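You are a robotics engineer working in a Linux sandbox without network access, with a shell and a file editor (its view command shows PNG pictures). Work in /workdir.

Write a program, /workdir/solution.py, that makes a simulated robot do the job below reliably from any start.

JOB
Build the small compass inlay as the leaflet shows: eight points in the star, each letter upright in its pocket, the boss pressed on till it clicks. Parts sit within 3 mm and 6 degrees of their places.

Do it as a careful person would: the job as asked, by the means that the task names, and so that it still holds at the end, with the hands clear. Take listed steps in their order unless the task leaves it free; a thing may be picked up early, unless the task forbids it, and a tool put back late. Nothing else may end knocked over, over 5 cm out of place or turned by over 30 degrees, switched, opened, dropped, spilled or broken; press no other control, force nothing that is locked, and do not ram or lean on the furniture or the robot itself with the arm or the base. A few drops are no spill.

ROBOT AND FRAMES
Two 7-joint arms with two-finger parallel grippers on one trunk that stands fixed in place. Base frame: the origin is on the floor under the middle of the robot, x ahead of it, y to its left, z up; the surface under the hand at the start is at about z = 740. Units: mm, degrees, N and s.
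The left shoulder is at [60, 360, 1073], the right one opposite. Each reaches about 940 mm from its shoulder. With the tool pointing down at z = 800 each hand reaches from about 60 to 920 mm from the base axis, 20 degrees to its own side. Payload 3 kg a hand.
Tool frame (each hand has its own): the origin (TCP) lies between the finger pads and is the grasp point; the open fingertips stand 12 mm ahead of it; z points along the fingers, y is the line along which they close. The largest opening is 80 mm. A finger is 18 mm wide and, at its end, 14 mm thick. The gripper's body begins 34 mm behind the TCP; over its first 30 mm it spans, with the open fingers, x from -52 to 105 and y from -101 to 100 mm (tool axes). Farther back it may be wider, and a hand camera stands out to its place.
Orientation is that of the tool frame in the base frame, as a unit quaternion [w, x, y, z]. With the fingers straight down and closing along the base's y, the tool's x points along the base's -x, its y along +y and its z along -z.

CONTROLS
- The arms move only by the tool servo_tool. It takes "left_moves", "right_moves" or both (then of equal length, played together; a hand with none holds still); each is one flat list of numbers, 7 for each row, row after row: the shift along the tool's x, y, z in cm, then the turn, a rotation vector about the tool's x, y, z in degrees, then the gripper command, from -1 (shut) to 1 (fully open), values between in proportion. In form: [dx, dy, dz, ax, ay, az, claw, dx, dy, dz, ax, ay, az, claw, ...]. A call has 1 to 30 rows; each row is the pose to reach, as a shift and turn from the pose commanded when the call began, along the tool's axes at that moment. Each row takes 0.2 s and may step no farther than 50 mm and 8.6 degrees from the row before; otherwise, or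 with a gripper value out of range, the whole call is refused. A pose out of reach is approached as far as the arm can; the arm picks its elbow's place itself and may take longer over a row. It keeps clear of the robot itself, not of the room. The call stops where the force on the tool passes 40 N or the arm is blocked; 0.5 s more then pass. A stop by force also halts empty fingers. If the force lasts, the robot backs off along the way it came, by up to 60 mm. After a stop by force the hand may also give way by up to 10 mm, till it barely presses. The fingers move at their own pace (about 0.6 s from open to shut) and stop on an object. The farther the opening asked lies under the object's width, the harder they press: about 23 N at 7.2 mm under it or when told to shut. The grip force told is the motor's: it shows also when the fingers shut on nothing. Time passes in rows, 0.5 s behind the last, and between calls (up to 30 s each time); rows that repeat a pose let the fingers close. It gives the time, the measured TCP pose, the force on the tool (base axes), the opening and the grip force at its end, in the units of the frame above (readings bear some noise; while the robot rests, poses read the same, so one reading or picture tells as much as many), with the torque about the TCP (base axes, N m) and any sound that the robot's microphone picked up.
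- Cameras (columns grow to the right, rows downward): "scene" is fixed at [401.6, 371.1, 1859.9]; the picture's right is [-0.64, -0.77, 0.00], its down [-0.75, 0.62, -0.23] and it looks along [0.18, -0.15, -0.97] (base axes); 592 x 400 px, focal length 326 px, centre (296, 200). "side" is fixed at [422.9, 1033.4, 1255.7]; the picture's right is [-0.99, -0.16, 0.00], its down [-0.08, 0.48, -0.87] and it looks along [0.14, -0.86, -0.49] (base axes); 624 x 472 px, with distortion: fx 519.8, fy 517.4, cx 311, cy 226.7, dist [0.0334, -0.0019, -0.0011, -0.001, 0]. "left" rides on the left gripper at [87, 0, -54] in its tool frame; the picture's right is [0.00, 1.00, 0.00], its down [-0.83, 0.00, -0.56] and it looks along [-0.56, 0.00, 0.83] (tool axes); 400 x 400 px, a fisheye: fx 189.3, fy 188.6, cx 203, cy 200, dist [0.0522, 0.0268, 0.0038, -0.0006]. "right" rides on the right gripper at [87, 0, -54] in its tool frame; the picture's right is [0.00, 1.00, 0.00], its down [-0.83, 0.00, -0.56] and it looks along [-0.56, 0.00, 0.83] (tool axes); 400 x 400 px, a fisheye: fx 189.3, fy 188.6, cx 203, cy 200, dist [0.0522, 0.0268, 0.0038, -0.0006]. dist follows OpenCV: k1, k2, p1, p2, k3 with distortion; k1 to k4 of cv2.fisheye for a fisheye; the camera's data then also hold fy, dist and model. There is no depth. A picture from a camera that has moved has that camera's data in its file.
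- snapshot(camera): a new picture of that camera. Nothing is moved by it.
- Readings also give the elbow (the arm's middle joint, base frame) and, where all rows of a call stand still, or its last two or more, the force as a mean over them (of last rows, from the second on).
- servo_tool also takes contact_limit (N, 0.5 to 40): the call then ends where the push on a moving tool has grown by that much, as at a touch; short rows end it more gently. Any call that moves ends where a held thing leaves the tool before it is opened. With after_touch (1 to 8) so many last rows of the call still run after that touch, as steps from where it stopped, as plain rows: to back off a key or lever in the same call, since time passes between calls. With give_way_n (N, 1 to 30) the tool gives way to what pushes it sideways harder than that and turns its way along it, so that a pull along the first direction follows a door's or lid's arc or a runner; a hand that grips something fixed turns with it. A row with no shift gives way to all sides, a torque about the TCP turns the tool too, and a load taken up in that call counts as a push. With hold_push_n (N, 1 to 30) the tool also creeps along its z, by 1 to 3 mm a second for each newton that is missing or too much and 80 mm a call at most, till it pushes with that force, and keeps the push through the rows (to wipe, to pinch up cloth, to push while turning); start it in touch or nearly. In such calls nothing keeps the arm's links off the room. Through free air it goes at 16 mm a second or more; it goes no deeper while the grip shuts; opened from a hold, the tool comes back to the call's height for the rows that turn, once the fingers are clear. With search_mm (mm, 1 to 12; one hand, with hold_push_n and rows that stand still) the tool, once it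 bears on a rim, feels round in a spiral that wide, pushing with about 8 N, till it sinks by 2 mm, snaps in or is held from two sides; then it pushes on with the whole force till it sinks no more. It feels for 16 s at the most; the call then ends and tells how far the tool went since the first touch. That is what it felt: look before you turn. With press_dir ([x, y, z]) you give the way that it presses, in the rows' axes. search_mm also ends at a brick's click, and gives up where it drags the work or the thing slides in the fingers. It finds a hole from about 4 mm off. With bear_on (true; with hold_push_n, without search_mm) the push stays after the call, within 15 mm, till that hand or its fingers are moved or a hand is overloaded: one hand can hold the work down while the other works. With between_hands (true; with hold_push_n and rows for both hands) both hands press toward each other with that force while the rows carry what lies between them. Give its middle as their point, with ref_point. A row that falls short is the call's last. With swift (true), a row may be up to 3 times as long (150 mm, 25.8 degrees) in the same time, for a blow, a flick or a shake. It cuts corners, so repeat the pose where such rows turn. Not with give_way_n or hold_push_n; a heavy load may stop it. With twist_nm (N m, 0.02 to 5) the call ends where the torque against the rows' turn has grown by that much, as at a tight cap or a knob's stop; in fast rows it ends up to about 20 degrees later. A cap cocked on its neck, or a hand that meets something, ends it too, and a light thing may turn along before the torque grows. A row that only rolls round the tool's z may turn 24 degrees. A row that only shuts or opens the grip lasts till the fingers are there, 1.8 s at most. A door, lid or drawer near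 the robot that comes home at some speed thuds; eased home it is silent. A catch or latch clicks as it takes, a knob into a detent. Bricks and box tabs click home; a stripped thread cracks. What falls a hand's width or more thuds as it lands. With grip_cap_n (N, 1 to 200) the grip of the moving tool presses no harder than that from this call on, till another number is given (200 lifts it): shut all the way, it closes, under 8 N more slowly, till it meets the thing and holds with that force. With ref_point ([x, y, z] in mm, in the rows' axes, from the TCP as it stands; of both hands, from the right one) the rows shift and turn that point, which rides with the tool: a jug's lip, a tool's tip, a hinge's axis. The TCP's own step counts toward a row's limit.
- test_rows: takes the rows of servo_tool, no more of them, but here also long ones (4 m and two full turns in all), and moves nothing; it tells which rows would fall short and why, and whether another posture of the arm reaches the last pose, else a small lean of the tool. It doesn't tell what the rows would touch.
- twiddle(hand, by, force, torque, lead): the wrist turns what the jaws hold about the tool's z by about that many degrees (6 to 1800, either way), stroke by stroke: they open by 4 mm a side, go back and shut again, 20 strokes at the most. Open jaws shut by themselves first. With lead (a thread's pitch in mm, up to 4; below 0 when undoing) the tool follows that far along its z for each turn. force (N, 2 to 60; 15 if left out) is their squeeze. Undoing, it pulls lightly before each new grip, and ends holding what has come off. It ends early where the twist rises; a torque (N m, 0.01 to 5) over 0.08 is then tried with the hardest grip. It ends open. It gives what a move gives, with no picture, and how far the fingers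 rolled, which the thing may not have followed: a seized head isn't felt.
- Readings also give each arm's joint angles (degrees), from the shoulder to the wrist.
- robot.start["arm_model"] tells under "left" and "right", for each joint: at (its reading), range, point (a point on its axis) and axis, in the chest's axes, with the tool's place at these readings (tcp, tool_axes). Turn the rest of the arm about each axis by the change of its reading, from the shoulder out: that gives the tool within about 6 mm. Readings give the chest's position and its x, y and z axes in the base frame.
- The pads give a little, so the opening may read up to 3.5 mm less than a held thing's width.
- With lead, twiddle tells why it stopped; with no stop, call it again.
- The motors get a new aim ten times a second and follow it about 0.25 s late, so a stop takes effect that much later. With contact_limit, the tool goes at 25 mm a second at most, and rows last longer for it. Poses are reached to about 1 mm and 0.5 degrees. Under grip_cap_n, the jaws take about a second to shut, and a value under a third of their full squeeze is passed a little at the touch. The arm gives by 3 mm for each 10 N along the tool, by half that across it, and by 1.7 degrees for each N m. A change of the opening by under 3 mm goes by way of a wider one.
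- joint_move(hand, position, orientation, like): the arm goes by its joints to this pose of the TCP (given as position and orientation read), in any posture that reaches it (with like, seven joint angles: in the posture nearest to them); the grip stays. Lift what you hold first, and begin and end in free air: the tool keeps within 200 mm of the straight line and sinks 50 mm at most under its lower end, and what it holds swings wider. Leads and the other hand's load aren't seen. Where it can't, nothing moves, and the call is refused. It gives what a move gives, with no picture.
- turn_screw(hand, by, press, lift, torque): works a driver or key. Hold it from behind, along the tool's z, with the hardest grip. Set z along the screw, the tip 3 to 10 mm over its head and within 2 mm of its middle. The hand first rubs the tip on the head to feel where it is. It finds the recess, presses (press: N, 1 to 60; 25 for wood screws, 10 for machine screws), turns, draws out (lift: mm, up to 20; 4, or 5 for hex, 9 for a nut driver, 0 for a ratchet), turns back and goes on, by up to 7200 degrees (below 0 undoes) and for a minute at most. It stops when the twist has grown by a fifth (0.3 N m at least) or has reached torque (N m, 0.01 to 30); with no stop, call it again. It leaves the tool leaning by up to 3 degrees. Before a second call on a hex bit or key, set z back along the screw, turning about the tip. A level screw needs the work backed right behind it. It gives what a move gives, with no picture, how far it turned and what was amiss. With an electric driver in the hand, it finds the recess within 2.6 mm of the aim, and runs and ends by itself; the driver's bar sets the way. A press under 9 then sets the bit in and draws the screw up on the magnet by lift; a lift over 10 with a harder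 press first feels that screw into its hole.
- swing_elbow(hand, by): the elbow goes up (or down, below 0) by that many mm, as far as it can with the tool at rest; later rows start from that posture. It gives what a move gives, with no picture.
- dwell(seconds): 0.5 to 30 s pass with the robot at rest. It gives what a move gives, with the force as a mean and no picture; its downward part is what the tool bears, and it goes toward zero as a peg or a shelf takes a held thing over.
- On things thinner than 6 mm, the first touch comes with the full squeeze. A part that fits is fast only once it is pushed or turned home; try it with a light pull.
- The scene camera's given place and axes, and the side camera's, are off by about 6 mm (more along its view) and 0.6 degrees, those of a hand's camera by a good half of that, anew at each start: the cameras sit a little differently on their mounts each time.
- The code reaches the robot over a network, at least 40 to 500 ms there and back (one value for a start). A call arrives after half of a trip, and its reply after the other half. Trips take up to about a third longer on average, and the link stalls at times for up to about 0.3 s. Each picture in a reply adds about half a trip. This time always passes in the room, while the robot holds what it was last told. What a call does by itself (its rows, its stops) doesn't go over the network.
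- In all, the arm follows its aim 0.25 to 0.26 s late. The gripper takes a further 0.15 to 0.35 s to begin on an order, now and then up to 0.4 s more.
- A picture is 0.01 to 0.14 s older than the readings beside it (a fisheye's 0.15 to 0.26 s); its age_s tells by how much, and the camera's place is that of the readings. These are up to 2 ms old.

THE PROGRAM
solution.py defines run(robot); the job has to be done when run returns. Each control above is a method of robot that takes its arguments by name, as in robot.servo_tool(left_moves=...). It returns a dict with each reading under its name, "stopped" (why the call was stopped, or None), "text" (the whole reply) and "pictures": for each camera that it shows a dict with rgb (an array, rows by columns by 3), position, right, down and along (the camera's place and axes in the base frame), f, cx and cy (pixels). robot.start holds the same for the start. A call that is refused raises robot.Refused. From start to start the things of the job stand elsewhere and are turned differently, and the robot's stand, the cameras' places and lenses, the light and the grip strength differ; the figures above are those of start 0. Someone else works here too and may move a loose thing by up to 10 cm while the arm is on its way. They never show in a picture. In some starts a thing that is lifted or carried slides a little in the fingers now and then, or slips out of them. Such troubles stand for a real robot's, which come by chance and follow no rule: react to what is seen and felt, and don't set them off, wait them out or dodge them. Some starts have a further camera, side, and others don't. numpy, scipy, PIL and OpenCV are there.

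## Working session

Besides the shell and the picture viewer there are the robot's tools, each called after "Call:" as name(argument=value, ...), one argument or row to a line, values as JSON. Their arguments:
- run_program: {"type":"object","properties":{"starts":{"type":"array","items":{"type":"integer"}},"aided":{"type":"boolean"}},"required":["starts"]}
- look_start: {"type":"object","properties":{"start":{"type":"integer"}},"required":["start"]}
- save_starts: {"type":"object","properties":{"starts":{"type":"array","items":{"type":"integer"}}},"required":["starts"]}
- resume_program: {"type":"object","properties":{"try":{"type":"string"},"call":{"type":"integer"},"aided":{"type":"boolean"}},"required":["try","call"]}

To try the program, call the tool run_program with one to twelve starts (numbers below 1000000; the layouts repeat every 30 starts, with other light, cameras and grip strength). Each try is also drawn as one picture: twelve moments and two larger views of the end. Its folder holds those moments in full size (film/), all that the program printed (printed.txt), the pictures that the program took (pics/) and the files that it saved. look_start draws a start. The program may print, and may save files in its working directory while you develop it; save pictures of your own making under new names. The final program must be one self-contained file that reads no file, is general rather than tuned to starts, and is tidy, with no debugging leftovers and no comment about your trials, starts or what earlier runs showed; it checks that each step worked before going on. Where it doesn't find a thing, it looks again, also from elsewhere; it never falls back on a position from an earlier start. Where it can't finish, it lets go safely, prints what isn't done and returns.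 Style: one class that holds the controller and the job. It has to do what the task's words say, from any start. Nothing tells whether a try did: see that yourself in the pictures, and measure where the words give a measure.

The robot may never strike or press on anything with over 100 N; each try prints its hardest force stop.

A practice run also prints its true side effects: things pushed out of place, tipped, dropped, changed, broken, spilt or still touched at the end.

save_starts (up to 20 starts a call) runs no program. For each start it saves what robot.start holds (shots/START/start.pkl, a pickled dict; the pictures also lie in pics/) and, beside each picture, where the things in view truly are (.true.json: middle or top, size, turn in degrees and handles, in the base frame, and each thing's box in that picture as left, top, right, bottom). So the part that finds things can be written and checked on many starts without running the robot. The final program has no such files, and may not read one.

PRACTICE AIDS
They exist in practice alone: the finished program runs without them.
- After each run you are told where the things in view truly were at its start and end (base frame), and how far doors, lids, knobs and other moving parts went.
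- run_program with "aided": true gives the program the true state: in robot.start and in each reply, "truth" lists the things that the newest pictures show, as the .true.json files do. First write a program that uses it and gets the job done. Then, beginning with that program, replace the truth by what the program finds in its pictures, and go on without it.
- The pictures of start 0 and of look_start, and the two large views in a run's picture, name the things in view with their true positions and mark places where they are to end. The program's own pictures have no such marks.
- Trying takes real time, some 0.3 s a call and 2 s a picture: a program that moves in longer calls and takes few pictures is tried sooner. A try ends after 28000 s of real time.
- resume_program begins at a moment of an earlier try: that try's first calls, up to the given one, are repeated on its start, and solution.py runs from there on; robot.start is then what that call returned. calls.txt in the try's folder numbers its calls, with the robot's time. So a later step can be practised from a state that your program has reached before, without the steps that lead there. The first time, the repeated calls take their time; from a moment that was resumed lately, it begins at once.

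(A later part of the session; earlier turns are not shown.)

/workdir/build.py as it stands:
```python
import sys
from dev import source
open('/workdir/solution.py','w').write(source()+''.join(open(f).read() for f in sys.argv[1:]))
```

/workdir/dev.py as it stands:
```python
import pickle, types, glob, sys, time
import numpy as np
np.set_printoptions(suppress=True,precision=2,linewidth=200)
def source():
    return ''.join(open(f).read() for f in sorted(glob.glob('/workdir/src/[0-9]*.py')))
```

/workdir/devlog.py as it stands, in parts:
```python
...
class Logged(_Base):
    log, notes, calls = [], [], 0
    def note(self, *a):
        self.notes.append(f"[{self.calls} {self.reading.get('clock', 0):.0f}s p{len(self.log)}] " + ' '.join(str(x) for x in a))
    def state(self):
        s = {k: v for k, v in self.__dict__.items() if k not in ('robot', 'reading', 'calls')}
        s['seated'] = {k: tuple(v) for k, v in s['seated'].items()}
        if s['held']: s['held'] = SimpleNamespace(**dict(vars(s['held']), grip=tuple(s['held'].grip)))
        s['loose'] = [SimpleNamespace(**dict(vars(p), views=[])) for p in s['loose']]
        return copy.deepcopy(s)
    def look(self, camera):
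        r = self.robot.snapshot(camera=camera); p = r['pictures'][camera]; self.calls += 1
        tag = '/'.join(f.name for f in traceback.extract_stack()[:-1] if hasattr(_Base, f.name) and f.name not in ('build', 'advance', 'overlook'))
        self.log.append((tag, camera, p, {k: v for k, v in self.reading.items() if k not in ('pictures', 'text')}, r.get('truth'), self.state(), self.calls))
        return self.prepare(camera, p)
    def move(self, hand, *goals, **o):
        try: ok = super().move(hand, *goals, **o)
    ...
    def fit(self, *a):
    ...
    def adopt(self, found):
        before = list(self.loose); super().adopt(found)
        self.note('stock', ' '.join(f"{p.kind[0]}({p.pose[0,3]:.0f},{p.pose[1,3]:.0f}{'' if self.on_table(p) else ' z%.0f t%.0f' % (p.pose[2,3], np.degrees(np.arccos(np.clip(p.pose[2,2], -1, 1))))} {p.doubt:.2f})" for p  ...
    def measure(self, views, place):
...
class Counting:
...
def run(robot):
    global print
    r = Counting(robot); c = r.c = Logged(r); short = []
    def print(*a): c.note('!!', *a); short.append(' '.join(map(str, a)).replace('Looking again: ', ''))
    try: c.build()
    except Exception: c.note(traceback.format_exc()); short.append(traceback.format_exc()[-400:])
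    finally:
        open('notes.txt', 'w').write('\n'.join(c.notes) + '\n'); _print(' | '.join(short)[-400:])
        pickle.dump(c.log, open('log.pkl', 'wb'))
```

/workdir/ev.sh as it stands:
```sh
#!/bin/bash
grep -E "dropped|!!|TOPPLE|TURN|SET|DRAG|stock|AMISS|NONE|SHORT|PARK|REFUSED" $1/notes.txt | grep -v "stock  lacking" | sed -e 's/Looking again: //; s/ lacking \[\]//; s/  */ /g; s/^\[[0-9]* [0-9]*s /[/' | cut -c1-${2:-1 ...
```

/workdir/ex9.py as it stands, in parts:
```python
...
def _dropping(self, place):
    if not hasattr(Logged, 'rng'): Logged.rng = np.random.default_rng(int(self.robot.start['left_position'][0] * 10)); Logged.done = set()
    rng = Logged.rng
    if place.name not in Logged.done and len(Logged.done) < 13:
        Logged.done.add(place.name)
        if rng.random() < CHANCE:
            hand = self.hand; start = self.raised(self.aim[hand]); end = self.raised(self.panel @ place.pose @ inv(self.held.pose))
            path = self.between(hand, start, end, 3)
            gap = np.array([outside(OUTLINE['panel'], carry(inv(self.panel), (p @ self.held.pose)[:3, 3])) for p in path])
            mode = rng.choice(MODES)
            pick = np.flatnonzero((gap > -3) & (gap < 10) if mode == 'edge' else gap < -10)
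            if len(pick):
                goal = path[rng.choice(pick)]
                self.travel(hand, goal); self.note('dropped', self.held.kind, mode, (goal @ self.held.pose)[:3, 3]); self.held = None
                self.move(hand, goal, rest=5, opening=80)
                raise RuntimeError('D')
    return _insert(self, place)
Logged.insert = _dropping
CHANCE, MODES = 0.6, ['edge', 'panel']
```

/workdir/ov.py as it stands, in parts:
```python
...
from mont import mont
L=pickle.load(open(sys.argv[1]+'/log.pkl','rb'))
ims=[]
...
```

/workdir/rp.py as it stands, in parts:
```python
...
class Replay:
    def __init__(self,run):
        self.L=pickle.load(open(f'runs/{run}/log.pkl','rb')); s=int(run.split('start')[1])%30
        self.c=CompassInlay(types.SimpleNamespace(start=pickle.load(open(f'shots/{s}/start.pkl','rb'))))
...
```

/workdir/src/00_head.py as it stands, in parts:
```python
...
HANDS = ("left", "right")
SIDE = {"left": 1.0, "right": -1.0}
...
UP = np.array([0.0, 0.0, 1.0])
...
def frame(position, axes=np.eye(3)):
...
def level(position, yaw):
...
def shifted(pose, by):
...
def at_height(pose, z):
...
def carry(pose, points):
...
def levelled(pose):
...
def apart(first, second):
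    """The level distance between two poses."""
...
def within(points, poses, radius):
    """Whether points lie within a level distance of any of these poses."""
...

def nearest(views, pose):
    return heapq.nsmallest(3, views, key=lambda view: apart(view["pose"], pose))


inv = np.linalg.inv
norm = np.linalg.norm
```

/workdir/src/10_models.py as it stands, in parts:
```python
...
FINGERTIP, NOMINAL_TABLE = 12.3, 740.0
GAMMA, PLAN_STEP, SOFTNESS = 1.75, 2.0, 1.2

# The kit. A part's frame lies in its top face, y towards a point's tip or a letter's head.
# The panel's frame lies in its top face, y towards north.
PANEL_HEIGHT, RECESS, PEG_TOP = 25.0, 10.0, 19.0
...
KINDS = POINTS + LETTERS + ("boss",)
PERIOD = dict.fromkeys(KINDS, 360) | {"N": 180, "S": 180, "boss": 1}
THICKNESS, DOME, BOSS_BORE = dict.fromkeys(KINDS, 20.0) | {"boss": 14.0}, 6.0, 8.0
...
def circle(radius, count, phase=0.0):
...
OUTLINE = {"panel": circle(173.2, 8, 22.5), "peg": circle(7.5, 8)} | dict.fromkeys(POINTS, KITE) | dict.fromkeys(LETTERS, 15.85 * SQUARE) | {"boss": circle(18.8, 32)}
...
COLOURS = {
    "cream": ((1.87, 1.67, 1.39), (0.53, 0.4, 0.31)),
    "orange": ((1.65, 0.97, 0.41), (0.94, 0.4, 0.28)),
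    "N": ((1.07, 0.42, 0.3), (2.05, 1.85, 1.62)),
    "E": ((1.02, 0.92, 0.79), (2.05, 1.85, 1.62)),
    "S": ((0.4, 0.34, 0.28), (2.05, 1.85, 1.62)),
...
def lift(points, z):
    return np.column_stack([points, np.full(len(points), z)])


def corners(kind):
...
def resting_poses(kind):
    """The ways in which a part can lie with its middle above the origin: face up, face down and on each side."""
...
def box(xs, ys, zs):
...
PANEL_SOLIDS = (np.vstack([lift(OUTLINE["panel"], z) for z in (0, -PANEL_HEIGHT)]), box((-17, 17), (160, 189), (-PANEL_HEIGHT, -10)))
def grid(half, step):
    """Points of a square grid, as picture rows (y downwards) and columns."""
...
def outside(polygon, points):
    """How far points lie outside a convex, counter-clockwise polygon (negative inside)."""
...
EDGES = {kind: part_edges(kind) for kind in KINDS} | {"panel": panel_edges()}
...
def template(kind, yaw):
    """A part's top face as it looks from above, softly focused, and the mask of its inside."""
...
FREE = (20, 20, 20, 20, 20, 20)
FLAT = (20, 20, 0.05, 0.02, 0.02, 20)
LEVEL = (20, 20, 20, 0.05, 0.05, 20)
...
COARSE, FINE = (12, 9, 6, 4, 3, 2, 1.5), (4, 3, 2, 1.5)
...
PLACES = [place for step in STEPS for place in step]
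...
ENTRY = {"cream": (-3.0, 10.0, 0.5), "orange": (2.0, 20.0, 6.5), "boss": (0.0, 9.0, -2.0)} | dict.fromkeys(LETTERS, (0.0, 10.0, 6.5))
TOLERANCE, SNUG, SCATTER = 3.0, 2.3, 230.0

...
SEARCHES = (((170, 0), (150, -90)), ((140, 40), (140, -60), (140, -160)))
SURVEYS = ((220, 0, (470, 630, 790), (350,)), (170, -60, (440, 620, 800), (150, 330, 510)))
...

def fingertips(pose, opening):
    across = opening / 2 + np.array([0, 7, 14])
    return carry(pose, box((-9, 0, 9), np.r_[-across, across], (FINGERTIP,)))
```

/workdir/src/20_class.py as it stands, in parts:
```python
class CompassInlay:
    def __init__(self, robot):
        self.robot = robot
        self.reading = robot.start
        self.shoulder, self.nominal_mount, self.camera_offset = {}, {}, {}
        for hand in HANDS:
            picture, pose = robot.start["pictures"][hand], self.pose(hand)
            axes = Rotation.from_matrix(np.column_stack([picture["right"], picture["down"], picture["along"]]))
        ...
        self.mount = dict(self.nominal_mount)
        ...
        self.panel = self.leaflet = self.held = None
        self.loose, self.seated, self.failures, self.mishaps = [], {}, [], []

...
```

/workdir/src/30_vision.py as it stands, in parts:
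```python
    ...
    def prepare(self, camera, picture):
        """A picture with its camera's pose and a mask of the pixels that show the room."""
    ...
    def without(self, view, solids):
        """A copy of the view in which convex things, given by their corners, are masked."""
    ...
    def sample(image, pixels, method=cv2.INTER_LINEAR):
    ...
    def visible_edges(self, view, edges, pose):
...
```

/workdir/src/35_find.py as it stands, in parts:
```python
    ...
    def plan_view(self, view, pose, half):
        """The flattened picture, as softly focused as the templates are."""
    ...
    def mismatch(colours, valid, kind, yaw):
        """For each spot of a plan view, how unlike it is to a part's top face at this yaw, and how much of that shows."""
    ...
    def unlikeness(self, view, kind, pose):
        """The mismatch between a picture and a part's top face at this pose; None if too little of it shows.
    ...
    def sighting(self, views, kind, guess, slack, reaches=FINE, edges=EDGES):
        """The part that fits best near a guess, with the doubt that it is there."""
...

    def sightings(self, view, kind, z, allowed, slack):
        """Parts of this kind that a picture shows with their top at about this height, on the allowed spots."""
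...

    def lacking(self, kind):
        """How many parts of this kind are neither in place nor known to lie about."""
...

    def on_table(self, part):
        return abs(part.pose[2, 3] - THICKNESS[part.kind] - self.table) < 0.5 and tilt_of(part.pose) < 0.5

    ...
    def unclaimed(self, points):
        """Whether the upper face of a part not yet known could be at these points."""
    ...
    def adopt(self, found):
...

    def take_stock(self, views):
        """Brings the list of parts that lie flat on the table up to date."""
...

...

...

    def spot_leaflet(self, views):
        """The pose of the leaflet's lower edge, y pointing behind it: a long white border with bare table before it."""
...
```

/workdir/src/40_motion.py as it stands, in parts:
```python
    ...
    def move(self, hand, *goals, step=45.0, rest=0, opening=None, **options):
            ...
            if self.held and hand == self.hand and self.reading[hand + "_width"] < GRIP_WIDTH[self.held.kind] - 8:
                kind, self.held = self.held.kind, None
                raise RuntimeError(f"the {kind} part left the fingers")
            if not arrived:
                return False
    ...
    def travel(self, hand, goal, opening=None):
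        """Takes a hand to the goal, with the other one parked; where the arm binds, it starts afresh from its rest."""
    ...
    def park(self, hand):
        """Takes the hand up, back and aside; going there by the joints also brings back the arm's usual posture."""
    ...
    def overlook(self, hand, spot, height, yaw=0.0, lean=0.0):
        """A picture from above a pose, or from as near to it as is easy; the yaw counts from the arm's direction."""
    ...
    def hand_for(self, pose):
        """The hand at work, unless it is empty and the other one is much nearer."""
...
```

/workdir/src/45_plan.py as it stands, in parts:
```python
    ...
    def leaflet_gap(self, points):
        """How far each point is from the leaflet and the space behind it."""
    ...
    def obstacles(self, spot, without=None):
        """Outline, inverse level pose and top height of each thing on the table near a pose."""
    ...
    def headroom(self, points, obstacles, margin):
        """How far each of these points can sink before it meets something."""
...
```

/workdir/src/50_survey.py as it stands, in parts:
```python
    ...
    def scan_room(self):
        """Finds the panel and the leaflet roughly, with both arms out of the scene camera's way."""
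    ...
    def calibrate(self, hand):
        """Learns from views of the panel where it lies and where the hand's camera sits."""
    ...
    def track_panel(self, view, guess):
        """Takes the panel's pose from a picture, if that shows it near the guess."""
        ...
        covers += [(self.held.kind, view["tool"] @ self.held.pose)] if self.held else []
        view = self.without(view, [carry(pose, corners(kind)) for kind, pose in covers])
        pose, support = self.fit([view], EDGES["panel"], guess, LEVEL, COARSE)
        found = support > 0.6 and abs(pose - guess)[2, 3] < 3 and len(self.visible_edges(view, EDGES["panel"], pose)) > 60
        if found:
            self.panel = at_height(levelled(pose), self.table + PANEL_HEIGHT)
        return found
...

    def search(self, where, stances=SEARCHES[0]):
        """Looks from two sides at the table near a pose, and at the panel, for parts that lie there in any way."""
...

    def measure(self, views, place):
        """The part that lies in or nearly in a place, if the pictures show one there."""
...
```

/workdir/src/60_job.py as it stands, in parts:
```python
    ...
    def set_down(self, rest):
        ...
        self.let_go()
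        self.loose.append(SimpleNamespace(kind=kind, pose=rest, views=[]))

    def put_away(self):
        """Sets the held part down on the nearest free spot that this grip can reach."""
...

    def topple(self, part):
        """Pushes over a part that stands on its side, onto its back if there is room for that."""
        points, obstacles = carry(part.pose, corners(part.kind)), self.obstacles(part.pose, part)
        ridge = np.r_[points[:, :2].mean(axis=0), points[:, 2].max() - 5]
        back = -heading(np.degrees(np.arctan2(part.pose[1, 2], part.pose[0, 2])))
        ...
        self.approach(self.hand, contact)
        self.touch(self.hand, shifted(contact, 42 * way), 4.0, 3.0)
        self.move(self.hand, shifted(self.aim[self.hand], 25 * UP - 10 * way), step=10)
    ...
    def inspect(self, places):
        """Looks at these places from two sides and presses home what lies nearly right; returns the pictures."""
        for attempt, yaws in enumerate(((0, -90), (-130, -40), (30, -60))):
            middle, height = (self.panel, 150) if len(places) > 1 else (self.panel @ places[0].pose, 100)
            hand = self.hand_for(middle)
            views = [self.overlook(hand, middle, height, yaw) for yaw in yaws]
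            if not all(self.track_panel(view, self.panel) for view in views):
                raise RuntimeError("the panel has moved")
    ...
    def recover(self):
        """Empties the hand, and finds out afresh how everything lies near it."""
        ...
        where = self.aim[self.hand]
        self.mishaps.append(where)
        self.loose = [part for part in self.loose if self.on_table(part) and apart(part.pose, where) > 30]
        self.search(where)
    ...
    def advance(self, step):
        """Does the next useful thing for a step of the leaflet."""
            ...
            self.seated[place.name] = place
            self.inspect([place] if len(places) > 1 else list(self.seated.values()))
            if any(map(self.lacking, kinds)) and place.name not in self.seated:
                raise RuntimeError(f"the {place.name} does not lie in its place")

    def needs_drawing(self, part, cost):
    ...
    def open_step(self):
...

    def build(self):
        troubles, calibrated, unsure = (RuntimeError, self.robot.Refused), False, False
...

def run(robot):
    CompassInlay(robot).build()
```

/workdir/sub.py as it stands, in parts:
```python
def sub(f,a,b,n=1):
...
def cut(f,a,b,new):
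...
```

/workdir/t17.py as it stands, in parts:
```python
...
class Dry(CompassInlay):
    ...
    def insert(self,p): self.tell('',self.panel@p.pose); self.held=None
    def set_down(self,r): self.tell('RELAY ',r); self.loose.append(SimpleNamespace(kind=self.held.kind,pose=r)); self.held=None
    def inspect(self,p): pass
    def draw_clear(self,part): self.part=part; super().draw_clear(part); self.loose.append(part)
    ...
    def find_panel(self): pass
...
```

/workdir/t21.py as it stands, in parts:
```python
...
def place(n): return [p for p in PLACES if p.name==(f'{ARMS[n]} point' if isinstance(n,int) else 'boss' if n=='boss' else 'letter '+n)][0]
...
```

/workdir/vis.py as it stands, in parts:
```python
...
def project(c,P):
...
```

```bash
cd /workdir && python - <<'EOF'
from sub import *
f='35_find.py'
cut(f,'    def take_stock','    def spot_leaflet','''    def forget_gone(self, views):
        """Strikes from the list the parts on the table that near pictures no longer show."""
        def gone(part):
            near = [self.unlikeness(view, part.kind, part.pose) for view in views if apart(view["pose"], part.pose) < 200]
            return min((unlike for unlike in near if unlike is not None), default=0) > 0.9

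        self.loose = [part for part in self.loose if not (self.on_table(part) and gone(part))]

    def take_stock(self, views):
        """Adds missing parts that lie face up on the table."""
        self.adopt([part for view, kind in itertools.product(views, filter(self.lacking, KINDS))
                    for part in self.sightings(view, kind)])

    # ------------------------------------------------------------------ fallen parts

    def changes(self, before, view):
        """For each pixel of a second picture from the same stance, from -1 if it is as before to 1 if it is not."""
        marks = [self.project(shot, carry(shot["panel"], PANEL_SOLIDS[0])) for shot in (before, view)]
        warped = cv2.warpAffine(before["rgb"], cv2.estimateAffine2D(*marks)[0], view["mask"].shape[::-1])
        old, new = (np.log(cv2.GaussianBlur(colours, None, 1.0) + 0.1) @ TONES for colours in (warped, view["rgb"]))
        kernel = np.ones((3, 3))
        return np.clip(np.maximum(new - cv2.dilate(old, kernel), cv2.erode(old, kernel) - new).max(axis=2) / 0.025 - 2, -1, 1)

    def oddness(self, view, kind):
        """For each pixel, from -1 if it shows no fallen part of this kind to 1 if it may; 0 where that can't be told.

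        On the grey table a part shows by its warm colour, on the panel only by a change."""
        red, _, blue = COLOURS[kind][0]
        colours = np.log(view["rgb"] + 0.02)
        warmth = np.clip((colours[..., 0] - colours[..., 2] - max(0.14, 0.3 * np.log(red / blue))) / 0.05, -1, 1)
        table = self.without(view, [carry(self.panel, solid) for solid in PANEL_SOLIDS])["mask"]
        free = self.without(view, [carry(part.pose, corners(part.kind)) for part in self.loose])["mask"]
        return (free * np.where(table, np.minimum(warmth, view.get("change", 1)), view.get("change", 0))).astype(np.float32)

    def cover(self, views, kind, pose):
        """The sum of the oddness within a part's silhouettes."""
        total = 0.0
        for view in views:
            hull = cv2.convexHull(self.project(view, carry(pose, corners(kind))).astype(np.float32))
            inside = cv2.fillConvexPoly(np.zeros_like(view["mask"]), np.round(16 * hull).astype(np.int32), 1, shift=4)
            total += cv2.mean(view["odd"], inside)[0] * cv2.countNonZero(inside)
        return total

    def explain(self, views, kind, lump):
        """The part, lying whichever way, whose edges and silhouette best account for a lump of odd points."""
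        def merit(part):
            count = sum(len(self.visible_edges(view, EDGES[kind], part.pose)) for view in views)
            return (part.support - 0.5) * count + self.cover(views, kind, part.pose) / 5

        def best(guesses, slack):
            return max((self.sighting(views, kind, guess, slack, COARSE[1:]) for guess in guesses), key=merit)

        middle = lump.mean(axis=0)
        floors = np.unique(np.round(lump[:, 2] - self.headroom(lump, self.obstacles(frame(middle)), 0), 3))
        spots = [level([*middle[:2], floor], yaw) for floor in floors for yaw in range(0, 360, 15)]
        guesses = [guess for rest in resting_poses(kind)
                   for guess in heapq.nlargest(4, spots @ rest, key=lambda pose: self.cover(views, kind, pose))]
        guesses += [shifted(guess, by) for guess in guesses for by in lift(circle(8, 4), 0)]
        flat, aslant = best(guesses, FLAT), best(guesses, FREE)
        return aslant if merit(aslant) > merit(flat) + 0.15 * abs(merit(flat)) else flat

    def find_fallen(self, views, near):
        """Adds missing parts that lie near a pose where they may have fallen, on the table or on the panel."""
        points = carry(level([*near[:2, 3], self.table + 12], 0), lift(grid(SCATTER, PLAN_STEP), 0))
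        points[outside(OUTLINE["panel"], carry(inv(self.panel), points)) < 0] += PANEL_HEIGHT * UP
        allowed = self.unclaimed(points) & (self.leaflet_gap(points) > 25) & within(points, [self.panel] + self.landings, SCATTER)
        found = []
        for kind in filter(self.lacking, KINDS):
            views = [dict(view, odd=self.oddness(view, kind)) for view in views]
            votes = np.array([self.sample(view["odd"], self.project(view, points)) for view in views])
            odd = allowed & (votes.sum(axis=0) > 0.6 * np.maximum(abs(votes).sum(axis=0), 1))
            count, labels = cv2.connectedComponents(cv2.morphologyEx(odd.astype(np.uint8), cv2.MORPH_OPEN, np.ones((5, 5))))
            lumps = [points[labels == label] for label in range(1, count)]
            found += [self.explain(views, kind, lump) for lump in lumps if 300 < len(lump) * PLAN_STEP ** 2 < 4000]
        self.adopt([part for part in found if part.doubt < 0.65 and carry(part.pose, corners(part.kind))[:, 2].min() > self.table - 6])

''')
cut(f,'    def sightings','    def lacking','''    def sightings(self, view, kind):
        """Parts of this kind, not yet known, that a picture shows lying face up on the table."""
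        def allowed(points):
            return self.unclaimed(points) & (outside(OUTLINE["panel"], carry(inv(self.panel), points)) > 10)

        border, plane = len(template(kind, 0)[1]) // 2, level([*view["tool"][:2, 3], self.table + THICKNESS[kind]], 0)
        points, colours, valid = self.plan_view(view, plane, 300 + border * PLAN_STEP)
        points, yaws = points[border:-border, border:-border], range(0, PERIOD[kind], 12)
        faults = np.array([unlike + np.maximum(3 * (0.9 - shown), 0)
                           for unlike, shown in (self.mismatch(colours, valid, kind, yaw) for yaw in yaws)])
        best, found = np.where(allowed(points), faults.min(axis=0), 1), []
        while len(found) < 10 and best.min() < 0.9:
            spot = np.unravel_index(best.argmin(), best.shape)
            found.append(self.sighting([view], kind, level(points[spot], yaws[faults.argmin(axis=0)[spot]]), FLAT))
            best[norm(points - points[spot], axis=-1) < 16] = 1
        return [part for part in found if part.doubt < 0.7 and allowed(part.pose[:3, 3])]

''')
cut('00_head.py','def nearest(','inv = np','')
f='10_models.py'
sub(f,'''    return np.column_stack([points, np.full(len(points), z)])''','''    return np.insert(points, 2, z, axis=-1)''')
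sub(f,'''GAMMA, PLAN_STEP, SOFTNESS = 1.75, 2.0, 1.2
''','''GAMMA, PLAN_STEP, SOFTNESS = 1.75, 2.0, 1.2
TONES = np.array([[1, 0, 0.1], [-1, 1, 0.1], [0, -1, 0.1]])
''')
sub(f,'''def fingertips(pose, opening):
    across = opening / 2 + np.array([0, 7, 14])
    return carry(pose, box((-9, 0, 9), np.r_[-across, across], (FINGERTIP,)))''','''def fingertips(pose, opening):
    across = opening / 2 + np.array([0, 7, 14])
    return carry(pose, box((-9, 0, 9), np.r_[-across, across], FINGERTIP - np.array([0, 8, 16])))''')
sub('20_class.py','''        self.loose, self.seated, self.failures, self.mishaps = [], {}, [], []''','''        self.loose, self.seated, self.failures, self.landings, self.album = [], {}, [], [], []''')
sub('40_motion.py','''                kind, self.held = self.held.kind, None
''','''                kind, self.held = self.held.kind, None
                self.landings.append(now)
''')
f='50_survey.py'
sub(f,'''        view = self.without(view, [carry(pose, corners(kind)) for kind, pose in covers])
        pose, support = self.fit([view], EDGES["panel"], guess, LEVEL, COARSE)
        found = support > 0.6 and abs(pose - guess)[2, 3] < 3 and len(self.visible_edges(view, EDGES["panel"], pose)) > 60
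        if found:
            self.panel = at_height''','''        bare = self.without(view, [carry(pose, corners(kind)) for kind, pose in covers])
        pose, support = self.fit([bare], EDGES["panel"], guess, LEVEL, COARSE)
        found = support > 0.6 and abs(pose - guess)[2, 3] < 3 and len(self.visible_edges(bare, EDGES["panel"], pose)) > 60
        if found:
            view["panel"], self.panel = pose, at_height''')
cut(f,'    def search(','    def measure','''    def revisit(self, before):
        """A new picture of the panel from the stance of an earlier one, with a map of what has changed."""
        self.travel(before["hand"], self.panel @ inv(levelled(at_height(before["panel"], self.panel[2, 3]))) @ before["tool"], 80)
        view = self.look(before["hand"])
        if not self.track_panel(view, self.panel):
            raise RuntimeError("the panel has moved")
        return dict(view, change=self.changes(before, view))

    def search(self, where):
        """Looks from several sides at what lies near a pose, till no part is missing."""
        for stances in SEARCHES:
            views = [self.overlook(self.hand_for(where), where, *stance) for stance in stances]
            if not any(self.track_panel(view, self.panel) for view in views):
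                self.find_panel()
            self.forget_gone(views)
            if apart(where, self.panel) < 280:
                self.inspect(PLACES)
                views += [self.revisit(view) for view in self.album if self.incomplete()]
            self.find_fallen(views, where)
            self.take_stock(views)
            if not self.incomplete():
                return

    def survey(self):
        """Looks over the table on both sides of the panel, more closely each time, till no part is missing."""
        for height, yaw, xs, ys in SURVEYS:
            if self.incomplete():
                views = [self.overlook(hand, level([x, self.panel[1, 3] + SIDE[hand] * y, 0], 0), height, yaw)
                         for hand in sorted(HANDS, key=lambda hand: hand != self.hand) for y in ys for x in xs]
                self.forget_gone(views)
                self.take_stock(views)
        if self.incomplete() and self.landings:
            self.search(self.landings[-1])

''')
sub('35_find.py','''    def on_table(self''','''    def incomplete(self):
        return any(map(self.lacking, KINDS))

    def on_table(self''')
f='60_job.py'
sub(f,'''        self.loose.append(SimpleNamespace(kind=kind, pose=rest, views=[]))
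''','''        self.loose.append(SimpleNamespace(kind=kind, pose=rest, views=[]))
        self.landings.append(rest)
''')
sub(f,'''        self.mishaps.append(where)
''','')
sub(f,'points[:, 2].max() - 5]','points[:, 2].max() - 9]')
sub(f,'shifted(contact, 42 * way), 4.0, 3.0)','shifted(contact, 48 * way + 14 * UP), 4.0, 3.0)')
sub(f,'''        """Pushes over a part that stands on its side, onto its back if there is room for that."""''','''        """Pushes over a part that stands on its side, onto its back if there is room; a level push would only slide it."""''')
sub(f,'''        for attempt, yaws in enumerate(((0, -90), (-130, -40), (30, -60))):
            middle, height = (self.panel, 150) if len(places) > 1 else (self.panel @ places[0].pose, 100)
            hand = self.hand_for(middle)
            views = [self.overlook(hand, middle, height, yaw) for yaw in yaws]
''','''        for attempt, yaws in enumerate(((0, -90), (-130, -40), (30, -60))):
            views = [self.overlook(self.hand_for(self.panel), self.panel, 150, yaw) for yaw in yaws]
''')
sub(f,'''            self.inspect([place] if len(places) > 1 else list(self.seated.values()))
            if any(map(self.lacking, kinds)) and place.name not in self.seated:
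                raise RuntimeError(f"the {place.name} does not lie in its place")
''','''            meant = list(self.seated.values())
            views = self.inspect([place] if len(places) > 1 else meant)
            if len(self.seated) < len(meant):
                raise RuntimeError(f"not all lies right after the {place.name}")
            if not self.incomplete():
                self.album = views
''')
cut(f,'    def build(','def run(','''    def get_ready(self):
        self.scan_room()
        for hand in HANDS:
            self.calibrate(hand)
        self.album = self.inspect([])

    def build(self):
        troubles, unsure, most, idle = (RuntimeError, self.robot.Refused), False, 0, 0
        while idle < PATIENCE and (unsure or self.open_step()):
            try:
                if not self.album:
                    self.get_ready()
                elif unsure:
                    self.recover()
                else:
                    self.advance(self.open_step())
                unsure = False
            except troubles as trouble:
                print(f"Looking again: {trouble}.")
                unsure = True
            most, idle = (len(self.seated), 0) if len(self.seated) > most else (most, idle + 1)
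        for action in [self.put_away] * bool(self.held) + [self.let_go, lambda: self.park(self.hand)]:
            with contextlib.suppress(*troubles):
                action()
        missing = [place.name for place in PLACES if place.name not in self.seated]
        print(f"Not in place: {', '.join(missing)}." if missing else "The compass is built.")


''')
sub('10_models.py','TOLERANCE, SNUG, SCATTER = 3.0, 2.3, 230.0','TOLERANCE, SNUG, SCATTER, PATIENCE = 3.0, 2.3, 230.0, 20')
s=open('/workdir/devlog.py').read()
s=s.replace("('robot', 'reading', 'calls')","('robot', 'reading', 'calls', 'album')")
s=s.replace("        return self.prepare(camera, p)\n","        return dict(self.prepare(camera, p), index=len(self.log) - 1)\n")
s=s.replace("        self.note('stock', ","        if found: self.note('stock', ")
s=s.replace("    def topple(","""    def find_fallen(self, views, near):
        if self.incomplete():
            self.cases.append(([v['index'] for v in views], [v['index'] for v in self.album], near, self.state()))
            self.note('CASE', len(self.cases) - 1, self.cases[-1][:2], [(t['name'][:7], t['centre'], t['tilt']) for t in {str(t['centre']): t for v in views for t in self.log[v['index']][4] or [] if t['name'].split()[-1] in ('point', 'tile', 'boss') and (t['tilt'] > 3 or t['centre'][2] not in (750, 765))}.values()])
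        super().find_fallen(views, near)
    def explain(self, views, kind, lump):
        p = super().explain(views, kind, lump); self.note('   lump', kind, len(lump) * 4, carry(p.pose, corners(kind)).mean(0), f't{np.degrees(np.arccos(np.clip(p.pose[2,2], -1, 1))):.0f} s{p.support:.2f} d{p.doubt:.2f}'); return p
    def topple(""")
s=s.replace("log, notes, calls = [], [], 0","log, notes, cases, calls = [], [], [], 0")
s=s.replace("pickle.dump(c.log, open('log.pkl', 'wb'))","""pickle.dump(c.cases, open('cases.pkl', 'wb'))
        for l in c.log: l[2]['rgb'] = cv2.imencode('.png', l[2]['rgb'])[1]
        for i in range(0, len(c.log), 120): pickle.dump(c.log[i:i + 120], open(f'log{i // 120}.pkl', 'wb'))""")
s=s.replace("traceback.extract_stack()[:-1] if hasattr","traceback.extract_stack()[:-1] if hasattr")
open('/workdir/devlog.py','w').write(s)
s=open('/workdir/dev.py').read()
s+='''
def load(run):
    import cv2
    L=[l for f in sorted(glob.glob(run+'/log*.pkl')) for l in pickle.load(open(f,'rb'))]
    for l in L:
        if l[2]['rgb'].ndim<3: l[2]['rgb']=cv2.imdecode(l[2]['rgb'],1)
    return L
'''
open('/workdir/dev.py','w').write(s)
for f,a,b in (('rp.py',"pickle.load(open(f'runs/{run}/log.pkl','rb'))","load(f'runs/{run}')"),('ov.py',"pickle.load(open(sys.argv[1]+'/log.pkl','rb'))","load(sys.argv[1])")):
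    s=open(f).read(); open(f,'w').write(s.replace(a,b))
s=open('t17.py').read()
s=s.replace("def inspect(self,p): pass","def inspect(self,p): return []\n    def search(self,w): pass")
open('t17.py','w').write(s)
EOF
sed -i 's/dropped|!!/dropped|CASE|lump|!!/' ev.sh
head -5 an.py; (python t17.py 3 4 7 10 11 > o1.txt 2>&1 &) ; python t17.py 16 19 21 22 24 26 > o2.txt 2>&1; sleep 5; cat o1.txt o2.txt | cut -c1-330
```

```text
from dev import *
exec(source())
from truth import kind
def session(run):
    s=int(run.split('start')[1])%30
3 14 13 DRAG cream ('left', 180, 34) 4.1, RELAY o L0 d12 0.0/0.0, S L-10 d12 0.0/0.0, RELAY N L20 d12 0.7/0.0, N L-10 d12 0.0/1.1, b L34 d12 2.0/0.0
4 8 13 c L-10 d10 0.0/1.0, RELAY c L0 d12 0.0/0.0, DRAG orange ('right', 220, 40) 4.4, RELAY o L-10 d12 0.0/0.0, W L10 d12 0.1/0.0, N L20 d12 0.0/0.0, b L20 d12 0.0/0.4
7 8 13 c L-10 d10 0.0/0.0, c L-10 d10 0.7/0.0, DRAG cream ('right', 180, 34) 3.7, c L-10 d10 0.0/0.0, RELAY o L0 d12 0.0/0.0, W L20 d10 0.2/0.9, RELAY N L10 d12 0.0/0.0, N L20 d12 0.0/0.1
10 12 13 c L10 d10 0.0/0.5, DRAG orange ('left', 180, 20) 1.5, RELAY N L0 d12 0.0/0.0, N L10 d12 0.0/0.0, W L28 d11 0.9/0.0
16 8 13 c L-10 d10 0.0/0.0, RELAY c L0 d12 0.0/0.0, DRAG orange ('right', 160, 28) 1.4, RELAY o L0 d12 0.0/0.0, W L10 d12 0.0/0.0, E L-10 d12 0.0/0.0, RELAY N L0 d12 0.0/0.0, N L28 d12 0.0/0.0, b L-10 d12 0.0/0.0
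19 7 13 DRAG cream ('right', 220, 34) 3.4, DRAG W ('right', 160, 28) 1.8
21 10 13 c L10 d10 0.0/0.6, DRAG orange ('right', 160, 28) 1.3, DRAG orange ('left', 200, 28) 1.6, E L-10 d8 0.0/0.0, N L28 d12 0.0/0.0, RELAY W L0 d12 0.3/0.0
22 6 13 DRAG cream ('left', 180, 28) 2.4, c L-10 d10 0.0/0.0, o L10 d6 0.6/0.0, E L-10 d12 0.3/0.0, N L20 d12 0.0/0.0, DRAG W ('right', 220, 34) 2.7, W L28 d11 0.5/0.0, b L-10 d12 0.0/0.0
24 5 13 c L-10 d10 1.9/0.0, c L28 d10 2.7/0.0, N L-10 d12 0.0/0.0, W L-10 d8 0.0/0.9
26 11 13 c L20 d10 0.0/0.0, RELAY c L28 d12 0.2/0.0, c L28 d10 2.2/0.4, DRAG orange ('left', 200, 28) 1.3, N L20 d12 0.0/0.0, W L20 d10 0.0/0.0
```

```bash
cd /workdir && python - <<'EOF'
s=open('ex9.py').read()
s=s.replace("    rng = Logged.rng\n","    rng = Logged.rng; Logged.current = place\n")
s=s.replace("; self.held = None\n","; self.held = None; self.landings.append(goal)\n")
s=s.replace("if place.name not in Logged.done and len(Logged.done) < 13:\n        Logged.done.add(place.name)\n","if len(self.seated) not in Logged.done:\n        Logged.done.add(len(self.seated))\n")
s=s.replace("CHANCE, MODES = 0.6, ['edge', 'panel']","""CHANCE, MODES, PATIENCE = 0.9, ['edge', 'panel', 'panel'], 8
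_build, _survey = Logged.build, Logged.survey
def _b(self):
    for _ in range(3):
        _build(self)
        step = self.open_step()
        if not step: return
        place = next((p for p in step if p.name == Logged.current.name and p.name not in self.seated), None) or next(p for p in step if p.name not in self.seated)
        step.remove(place); PLACES.remove(place); self.loose = list(filter(self.on_table, self.loose)); self.note('!! GAVE UP', place.name)
        self.album = self.inspect([]); self.landings = []
def _s(self):
    if self.landings and getattr(self, 'surveyed', 0): raise SystemError
    self.surveyed = 1; _survey(self)
def _a(self, step, _advance=Logged.advance):
    try: _advance(self, step)
    except SystemError:
        place = next(p for p in step if p.name not in self.seated and self.lacking(p.kind))
        step.remove(place); PLACES.remove(place); self.note('!! LOST', place.name); self.album = self.inspect([])
Logged.build, Logged.survey, Logged.advance = _b, _s, _a""")
open('ex9.py','w').write(s)
EOF
python build.py devlog.py ex9.py && python -c "import solution"
```

```text
(no output)
```

Call:
run_program(
  starts=[62,68],
  aided=true,
)

```text
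start 62: the program ran to its end; ended at 2588 s after 1063 calls; force stops 0; side effects: none; picture: runs/020_start62/film.png
truly, at the start (base frame, mm): routed inlay panel middle [697.0, -15.0, 762.0], turned -90.0 degrees; cream compass point middle [524.0, 407.0, 750.0], turned -53.0 degrees; cream compass point middle [700.0, -268.0, 750.0], turned 13.0 degrees; cream compass point middle [549.0, -238.0, 750.0], turned 100.0 degrees; cream compass point middle [650.0, 262.0, 750.0], turned 60.0 degrees; orange compass point middle [821.0, -241.0, 750.0], turned -52.0 degrees; orange compass point middle [668.0, 457.0, 750.0], turned 17.0 degrees; orange compass point middle [388.0, -286.0, 750.0], turned 99.0 degrees; orange compass point middle [853.0, 403.0, 750.0], turned -23.0 degrees; north letter tile middle [592.0, -360.0, 750.0], turned -34.0 degrees; east letter tile middle [483.0, 88.0, 750.0], turned -134.0 degrees; south letter tile middle [782.0, 271.0, 750.0], turned -5.0 degrees; west letter tile middle [818.0, -352.0, 750.0], turned -47.0 degrees; brass center boss middle [473.0, -388.0, 750.0], turned 122.0 degrees
truly, at the end (base frame, mm): routed inlay panel middle [697.0, -15.0, 762.0], turned -90.0 degrees; cream compass point middle [627.0, -16.0, 765.0], turned 90.0 degrees; cream compass point middle [684.0, -71.0, 765.0], turned -180.0 degrees; cream compass point middle [739.0, -14.0, 765.0], turned -90.0 degrees; cream compass point middle [682.0, 42.0, 765.0], turned 0.0 degrees; orange compass point middle [724.0, -55.0, 765.0], turned -135.0 degrees; orange compass point middle [642.0, 25.0, 765.0], turned 45.0 degrees; orange compass point middle [643.0, -56.0, 765.0], turned 135.0 degrees; orange compass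 point middle [724.0, 26.0, 765.0], turned -45.0 degrees; north letter tile middle [813.0, -14.0, 765.0], turned 90.0 degrees; east letter tile middle [349.0, 151.0, 756.0], turned 144.0 degrees; south letter tile middle [553.0, -15.0, 765.0], turned -90.0 degrees; west letter tile middle [683.0, 115.0, 765.0], turned -90.0 degrees; brass center boss middle [683.0, -15.0, 785.0], turned -147.0 degrees; black clamp knob middle [603.0, 535.0, 751.0], turned 90.0 degrees; black clamp knob middle [603.0, 615.0, 751.0], turned 90.0 degrees
truly, parts that move: sample box lid flap turns from 90 (shut) to 0 (open) degrees: 0 at the start, 0 to 0 on the way, 0 at the end; sample box left lid wing turns from 90 (shut) to 0 (open) degrees: 0 at the start, 0 to 0 on the way, 0 at the end
D. | D. | D. | D. | D. | D. | D. | D. | Not in place: letter N, letter E, letter W, boss. | D. | D. | The compass is built.

start 68: the program ran to its end; ended at 2573 s after 1061 calls; force stops 0; side effects: none; picture: runs/020_start68/film.png
truly, at the start (base frame, mm): routed inlay panel middle [697.0, 135.0, 762.0], turned -90.0 degrees; cream compass point middle [464.0, 387.0, 750.0], turned 179.0 degrees; cream compass point middle [748.0, -63.0, 750.0], turned 93.0 degrees; cream compass point middle [566.0, -381.0, 750.0], turned 152.0 degrees; cream compass point middle [758.0, 407.0, 750.0], turned -89.0 degrees; orange compass point middle [779.0, -232.0, 750.0], turned -107.0 degrees; orange compass point middle [488.0, 572.0, 750.0], turned -117.0 degrees; orange compass point middle [417.0, -82.0, 750.0], turned 44.0 degrees; orange compass point middle [627.0, 372.0, 750.0], turned -28.0 degrees; north letter tile middle [662.0, -104.0, 750.0], turned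 85.0 degrees; east letter tile middle [656.0, 461.0, 750.0], turned 107.0 degrees; south letter tile middle [548.0, 370.0, 750.0], turned -15.0 degrees; west letter tile middle [655.0, -216.0, 750.0], turned 94.0 degrees; brass center boss middle [648.0, -295.0, 750.0], turned 173.0 degrees; sample box lid flap middle [603.0, -544.0, 741.0], turned to 0.0 degrees (shut 90.0, open 0.0)
truly, at the end (base frame, mm): routed inlay panel middle [696.0, 135.0, 762.0], turned -90.0 degrees; cream compass point middle [683.0, 78.0, 765.0], turned 179.0 degrees; cream compass point middle [625.0, 134.0, 765.0], turned 90.0 degrees; cream compass point middle [740.0, 135.0, 765.0], turned -89.0 degrees; cream compass point middle [682.0, 191.0, 765.0], turned 1.0 degrees; orange compass point middle [723.0, 95.0, 765.0], turned -135.0 degrees; orange compass point middle [723.0, 175.0, 765.0], turned -44.0 degrees; orange compass point middle [641.0, 93.0, 765.0], turned 135.0 degrees; orange compass point middle [641.0, 175.0, 765.0], turned 45.0 degrees; north letter tile middle [714.0, -63.0, 756.0], turned 57.0 degrees; east letter tile middle [683.0, 5.0, 765.0], turned -89.0 degrees; south letter tile middle [552.0, 134.0, 765.0], turned 89.0 degrees; west letter tile middle [681.0, 264.0, 765.0], turned -90.0 degrees; brass center boss middle [682.0, 135.0, 785.0], turned 163.0 degrees; sample box left lid wing middle [478.0, -642.0, 741.0], turned to 0.0 degrees (shut 90.0, open 0.0); sample box lid flap middle [603.0, -544.0, 741.0], turned to 0.0 degrees (shut 90.0, open 0.0)
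truly, parts that move: sample box lid flap turns from 90 (shut) to 0 (open) degrees: 0 at the start, 0 to 0 on the way, 0 at the end; sample box left lid wing turns from 90 (shut) to 0 (open) degrees: 0 at the start, 0 to 0 on the way, 0 at the end; sample box lid turns from 90 (shut) to 0 (open) degrees: 0 at the start, 0 to 0 on the way, 0 at the end
D. | the cream part left the fingers. | D. | D. | D. | D. | the orange part left the fingers. | D. | D. | Not in place: letter N, letter E, letter W, boss. | D. | The compass is built.
```

```bash
cd /workdir; ./ev.sh runs/020_start62 140 | grep -v "!! D\." | tail -n +2 | sed -e "s/(\[[0-9, ]*\], \[[0-9, ]*\])//; s/\.0\b//g"
```

```text
[p27] dropped cream panel [617.6 37.3 818.4]
[p33] CASE 0  [('cream c', [613, 34, 775], 0)]
[p33] lump cream 3076 [622.1 39.1 775.7] t0 s0.91 d0.13
[p33] stock c(618,37 z785 t0 0.13)
[p34] SET DOWN [533.3 191.2 759.8]
[p40] CASE 1  []
[p40] lump cream 2732 [533. 185.9 750.7] t0 s0.90 d0.12
[p40] stock c(533,191 0.12)
[p48] dropped cream panel [ 687.9 -114.7 817.8]
[p54] CASE 2  [('cream c', [682, -120, 775], 0)]
[p54] lump cream 3500 [ 688.9 -112. 775.7] t0 s0.91 d0.11
[p54] stock c(686,-116 z785 t0 0.11)
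[p55] SET DOWN [ 477. -164.4 759.8]
[p61] CASE 3  []
[p61] lump cream 3004 [ 319.3 -222.3 811.4] t131 s0.30 d2.23
[p61] lump cream 2412 [ 480.1 -167.8 750.7] t0 s0.93 d0.08
[p61] stock c(477,-164 0.08)
[p75] dropped orange panel [ 769.5 -115.9 814.3]
[p81] CASE 4  [('orange ', [775, -112, 775], 0)]
[p81] lump orange 3388 [ 767.2 -119.2 775.7] t0 s0.86 d0.21
[p81] stock o(771,-116 z785 t0 0.21)
[p82] SET DOWN [ 533.7 -220.6 759.8]
[p88] CASE 5  []
[p88] lump orange 2392 [ 535.1 -224. 750.7] t0 s0.95 d0.11
[p88] stock o(535,-219 0.11)
[p96] dropped orange panel [646.9 -51. 813.8]
[p100] meas north point [-0.7 -3.3 -0.1] [-0. -0. -0.1] 0.08 AMISS
[p100] meas south-east point [1.7 3.9 4.4] [ 6.8 11. -0.8] 0.13 AMISS
[p100] DRAG [731.5 -14.3 774.7] [ 3.3 -0.7 0. ] 6
[p100] DRAG [642.3 -53.1 779.2] [ 4. 1.5 -0. ] 6
[p102] meas south-east point [ 2.2 -0.3 4.2] [ 5.8 13.9 0.6] 0.11 AMISS
[p102] DRAG [645.4 -49.3 779. ] [ 1.3 -1.8 -0. ] 6
[p104] meas south-east point [2.5 0.2 4.1] [ 6.1 12.5 0.6] 0.10 AMISS
[p104] stock o(645,-50 z779 t14 0.10)
[p104] DRAG [644.9 -49.6 778.9] [-70.7 -70.7 0. ] 4
[p110] CASE 6  [('orange ', [607, -98, 775], 0)]
[p110] lump orange 3952 [615. -91.6 775.7] t0 s0.83 d0.20
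[p110] stock o(611,-95 z785 t0 0.20)
[p116] CASE 7  [('orange ', [607, -98, 775], 0)]
[p116] lump orange 3860 [615.5 -91. 775.7] t0 s0.84 d0.19
[p116] stock o(612,-94 z785 t0 0.19)
[p117] SET DOWN [ 533.9 -220.6 759.8]
[p123] CASE 8  []
[p123] lump orange 2424 [ 534.7 -224.8 750.7] t0 s0.95 d0.11
[p123] stock o(535,-220 0.11)
[p131] dropped orange edge [652.8 144.1 813.3]
[p137] CASE 9  []
[p137] lump orange 2552 [672.2 182.9 750.7] t0 s0.84 d0.27
[p137] stock o(668,185 0.27)
[p145] dropped orange panel [743.2 89.8 812.8]
[p149] meas west point [ 1. -2.7 0. ] [ 0. -0. 0.3] 0.12 AMISS
[p149] DRAG [684.1 34.4 774.8] [-1. 2.7 -0. ] 6
[p153] CASE 10  [('orange ', [747, 94, 775], 0)]
[p153] lump orange 3412 [740.1 85.5 775.7] t0 s0.84 d0.28
[p153] stock o(743,89 z785 t0 0.28)
[p154] SET DOWN [533.4 191.4 759.8]
[p160] CASE 11  []
[p160] lump orange 2464 [533. 187.1 750.7] t0 s0.93 d0.17
[p160] stock o(533,192 0.17)
[p168] dropped S panel [611.1 58. 820. ]
[p174] CASE 12  [('south l', [612, 70, 780], 25)]
[p174] lump S 2300 [623.2 68.8 783.7] t180 s0.32 d2.19
[p181] CASE 13  [('south l', [612, 70, 780], 25)]
[p181] lump S 2364 [612.3 70.2 780.4] t25 s0.88 d0.20
[p181] stock S(614,74 z788 t25 0.20)
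[p182] SET DOWN [553.3 163.7 759.8]
[p188] CASE 14  []
[p188] lump S 1152 [552.5 163.3 750.9] t0 s0.90 d0.14
[p188] stock S(553,163 0.14)
[p196] dropped E edge [521.6 42.4 819.3]
[p202] CASE 15  [('east le', [432, 90, 756], 90)]
[p202] lump E 948 [432.8 89.5 755.6] t90 s0.97 d0.05
[p202] stock E(439,83 z756 t90 0.05)
[p202] TOPPLE E [439.1 83.2 755.6] [ 1. -0. 0.]
[p208] CASE 16  [('east le', [418, 101, 756], 90)]
[p208] lump E 748 [418.5 100.6 755.6] t90 s0.81 d0.33
[p208] stock E(426,96 z756 t90 0.33)
[p208] TOPPLE E [425.8 95.6 755.6] [ 1. -0. 0.]
[p210] CASE 17  [('east le', [403, 111, 756], 90)]
[p210] lump E 816 [402.7 111.1 755.7] t90 s0.87 d0.23
[p210] lump E 328 [ 244. -121.6 748.7] t180 s0.43 d2.00
[p210] stock E(410,106 z756 t90 0.23)
[p210] TOPPLE E [409.7 105.5 755.7] [-0. 1. 0.]
[p212] CASE 18  [('east le', [388, 122, 756], 90)]
[p212] lump E 804 [388. 121.6 755.7] t90 s0.81 d0.33
[p212] stock E(395,116 z756 t90 0.33)
[p212] TOPPLE E [395. 116.1 755.7] [ 0. 1. -0.]
[p214] CASE 19  [('east le', [374, 132, 756], 90)]
[p214] lump E 760 [373.8 132.3 755.6] t90 s0.87 d0.23
[p214] stock E(381,127 z756 t90 0.23)
[p214] TOPPLE E [380.8 126.7 755.6] [-0. -1. 0.]
[p216] CASE 20  [('east le', [362, 141, 756], 90)]
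[p216] lump E 780 [361.2 141.3 755.6] t90 s0.82 d0.31
[p216] stock E(368,136 z756 t90 0.31)
[p216] TOPPLE E [368.2 135.7 755.6] [-0. -1. 0.]
[p218] CASE 21  [('east le', [349, 151, 756], 90)]
[p218] lump E 684 [349.1 150.3 755.7] t90 s0.80 d0.34
[p218] stock E(356,145 z756 t90 0.34)
[p218] !! Not in place: letter N, letter E, letter W, boss.
[p218] !! GAVE UP letter E
[p228] dropped N edge [ 710. -178.6 816.7]
[p234] CASE 22  [('north l', [737, -251, 750], 180), ('east le', [349, 151, 756], 90)]
[p234] lump N 1112 [ 737.1 -251. 748.7] t180 s0.91 d0.16
[p234] stock N(737,-251 z740 t180 0.16)
[p235] TURN OVER
[p236] SET DOWN [553.3 163.9 759.8]
[p242] CASE 23  [('east le', [349, 151, 756], 90)]
[p242] lump N 364 [340.2 154.1 750.2] t89 s0.66 d0.60
[p242] stock N(553,164 0.07)
[p250] dropped boss edge [ 600.6 -161.2 819.3]
[p256] CASE 24  [('east le', [349, 151, 756], 90), ('brass c', [559, -202, 750], 180)]
[p256] lump boss 1204 [ 560.3 -202. 752.6] t180 s0.93 d0.11
[p256] stock b(560,-202 z746 t180 0.11)
[p257] TURN OVER
[p258] SET DOWN [551.8 166.4 753.8]
[p264] CASE 25  [('east le', [349, 151, 756], 90)]
[p264] lump boss 1168 [552.3 166.2 747. ] t0 s0.91 d0.28
[p264] stock b(552,166 0.28)
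[p270] !! The compass is built.
```

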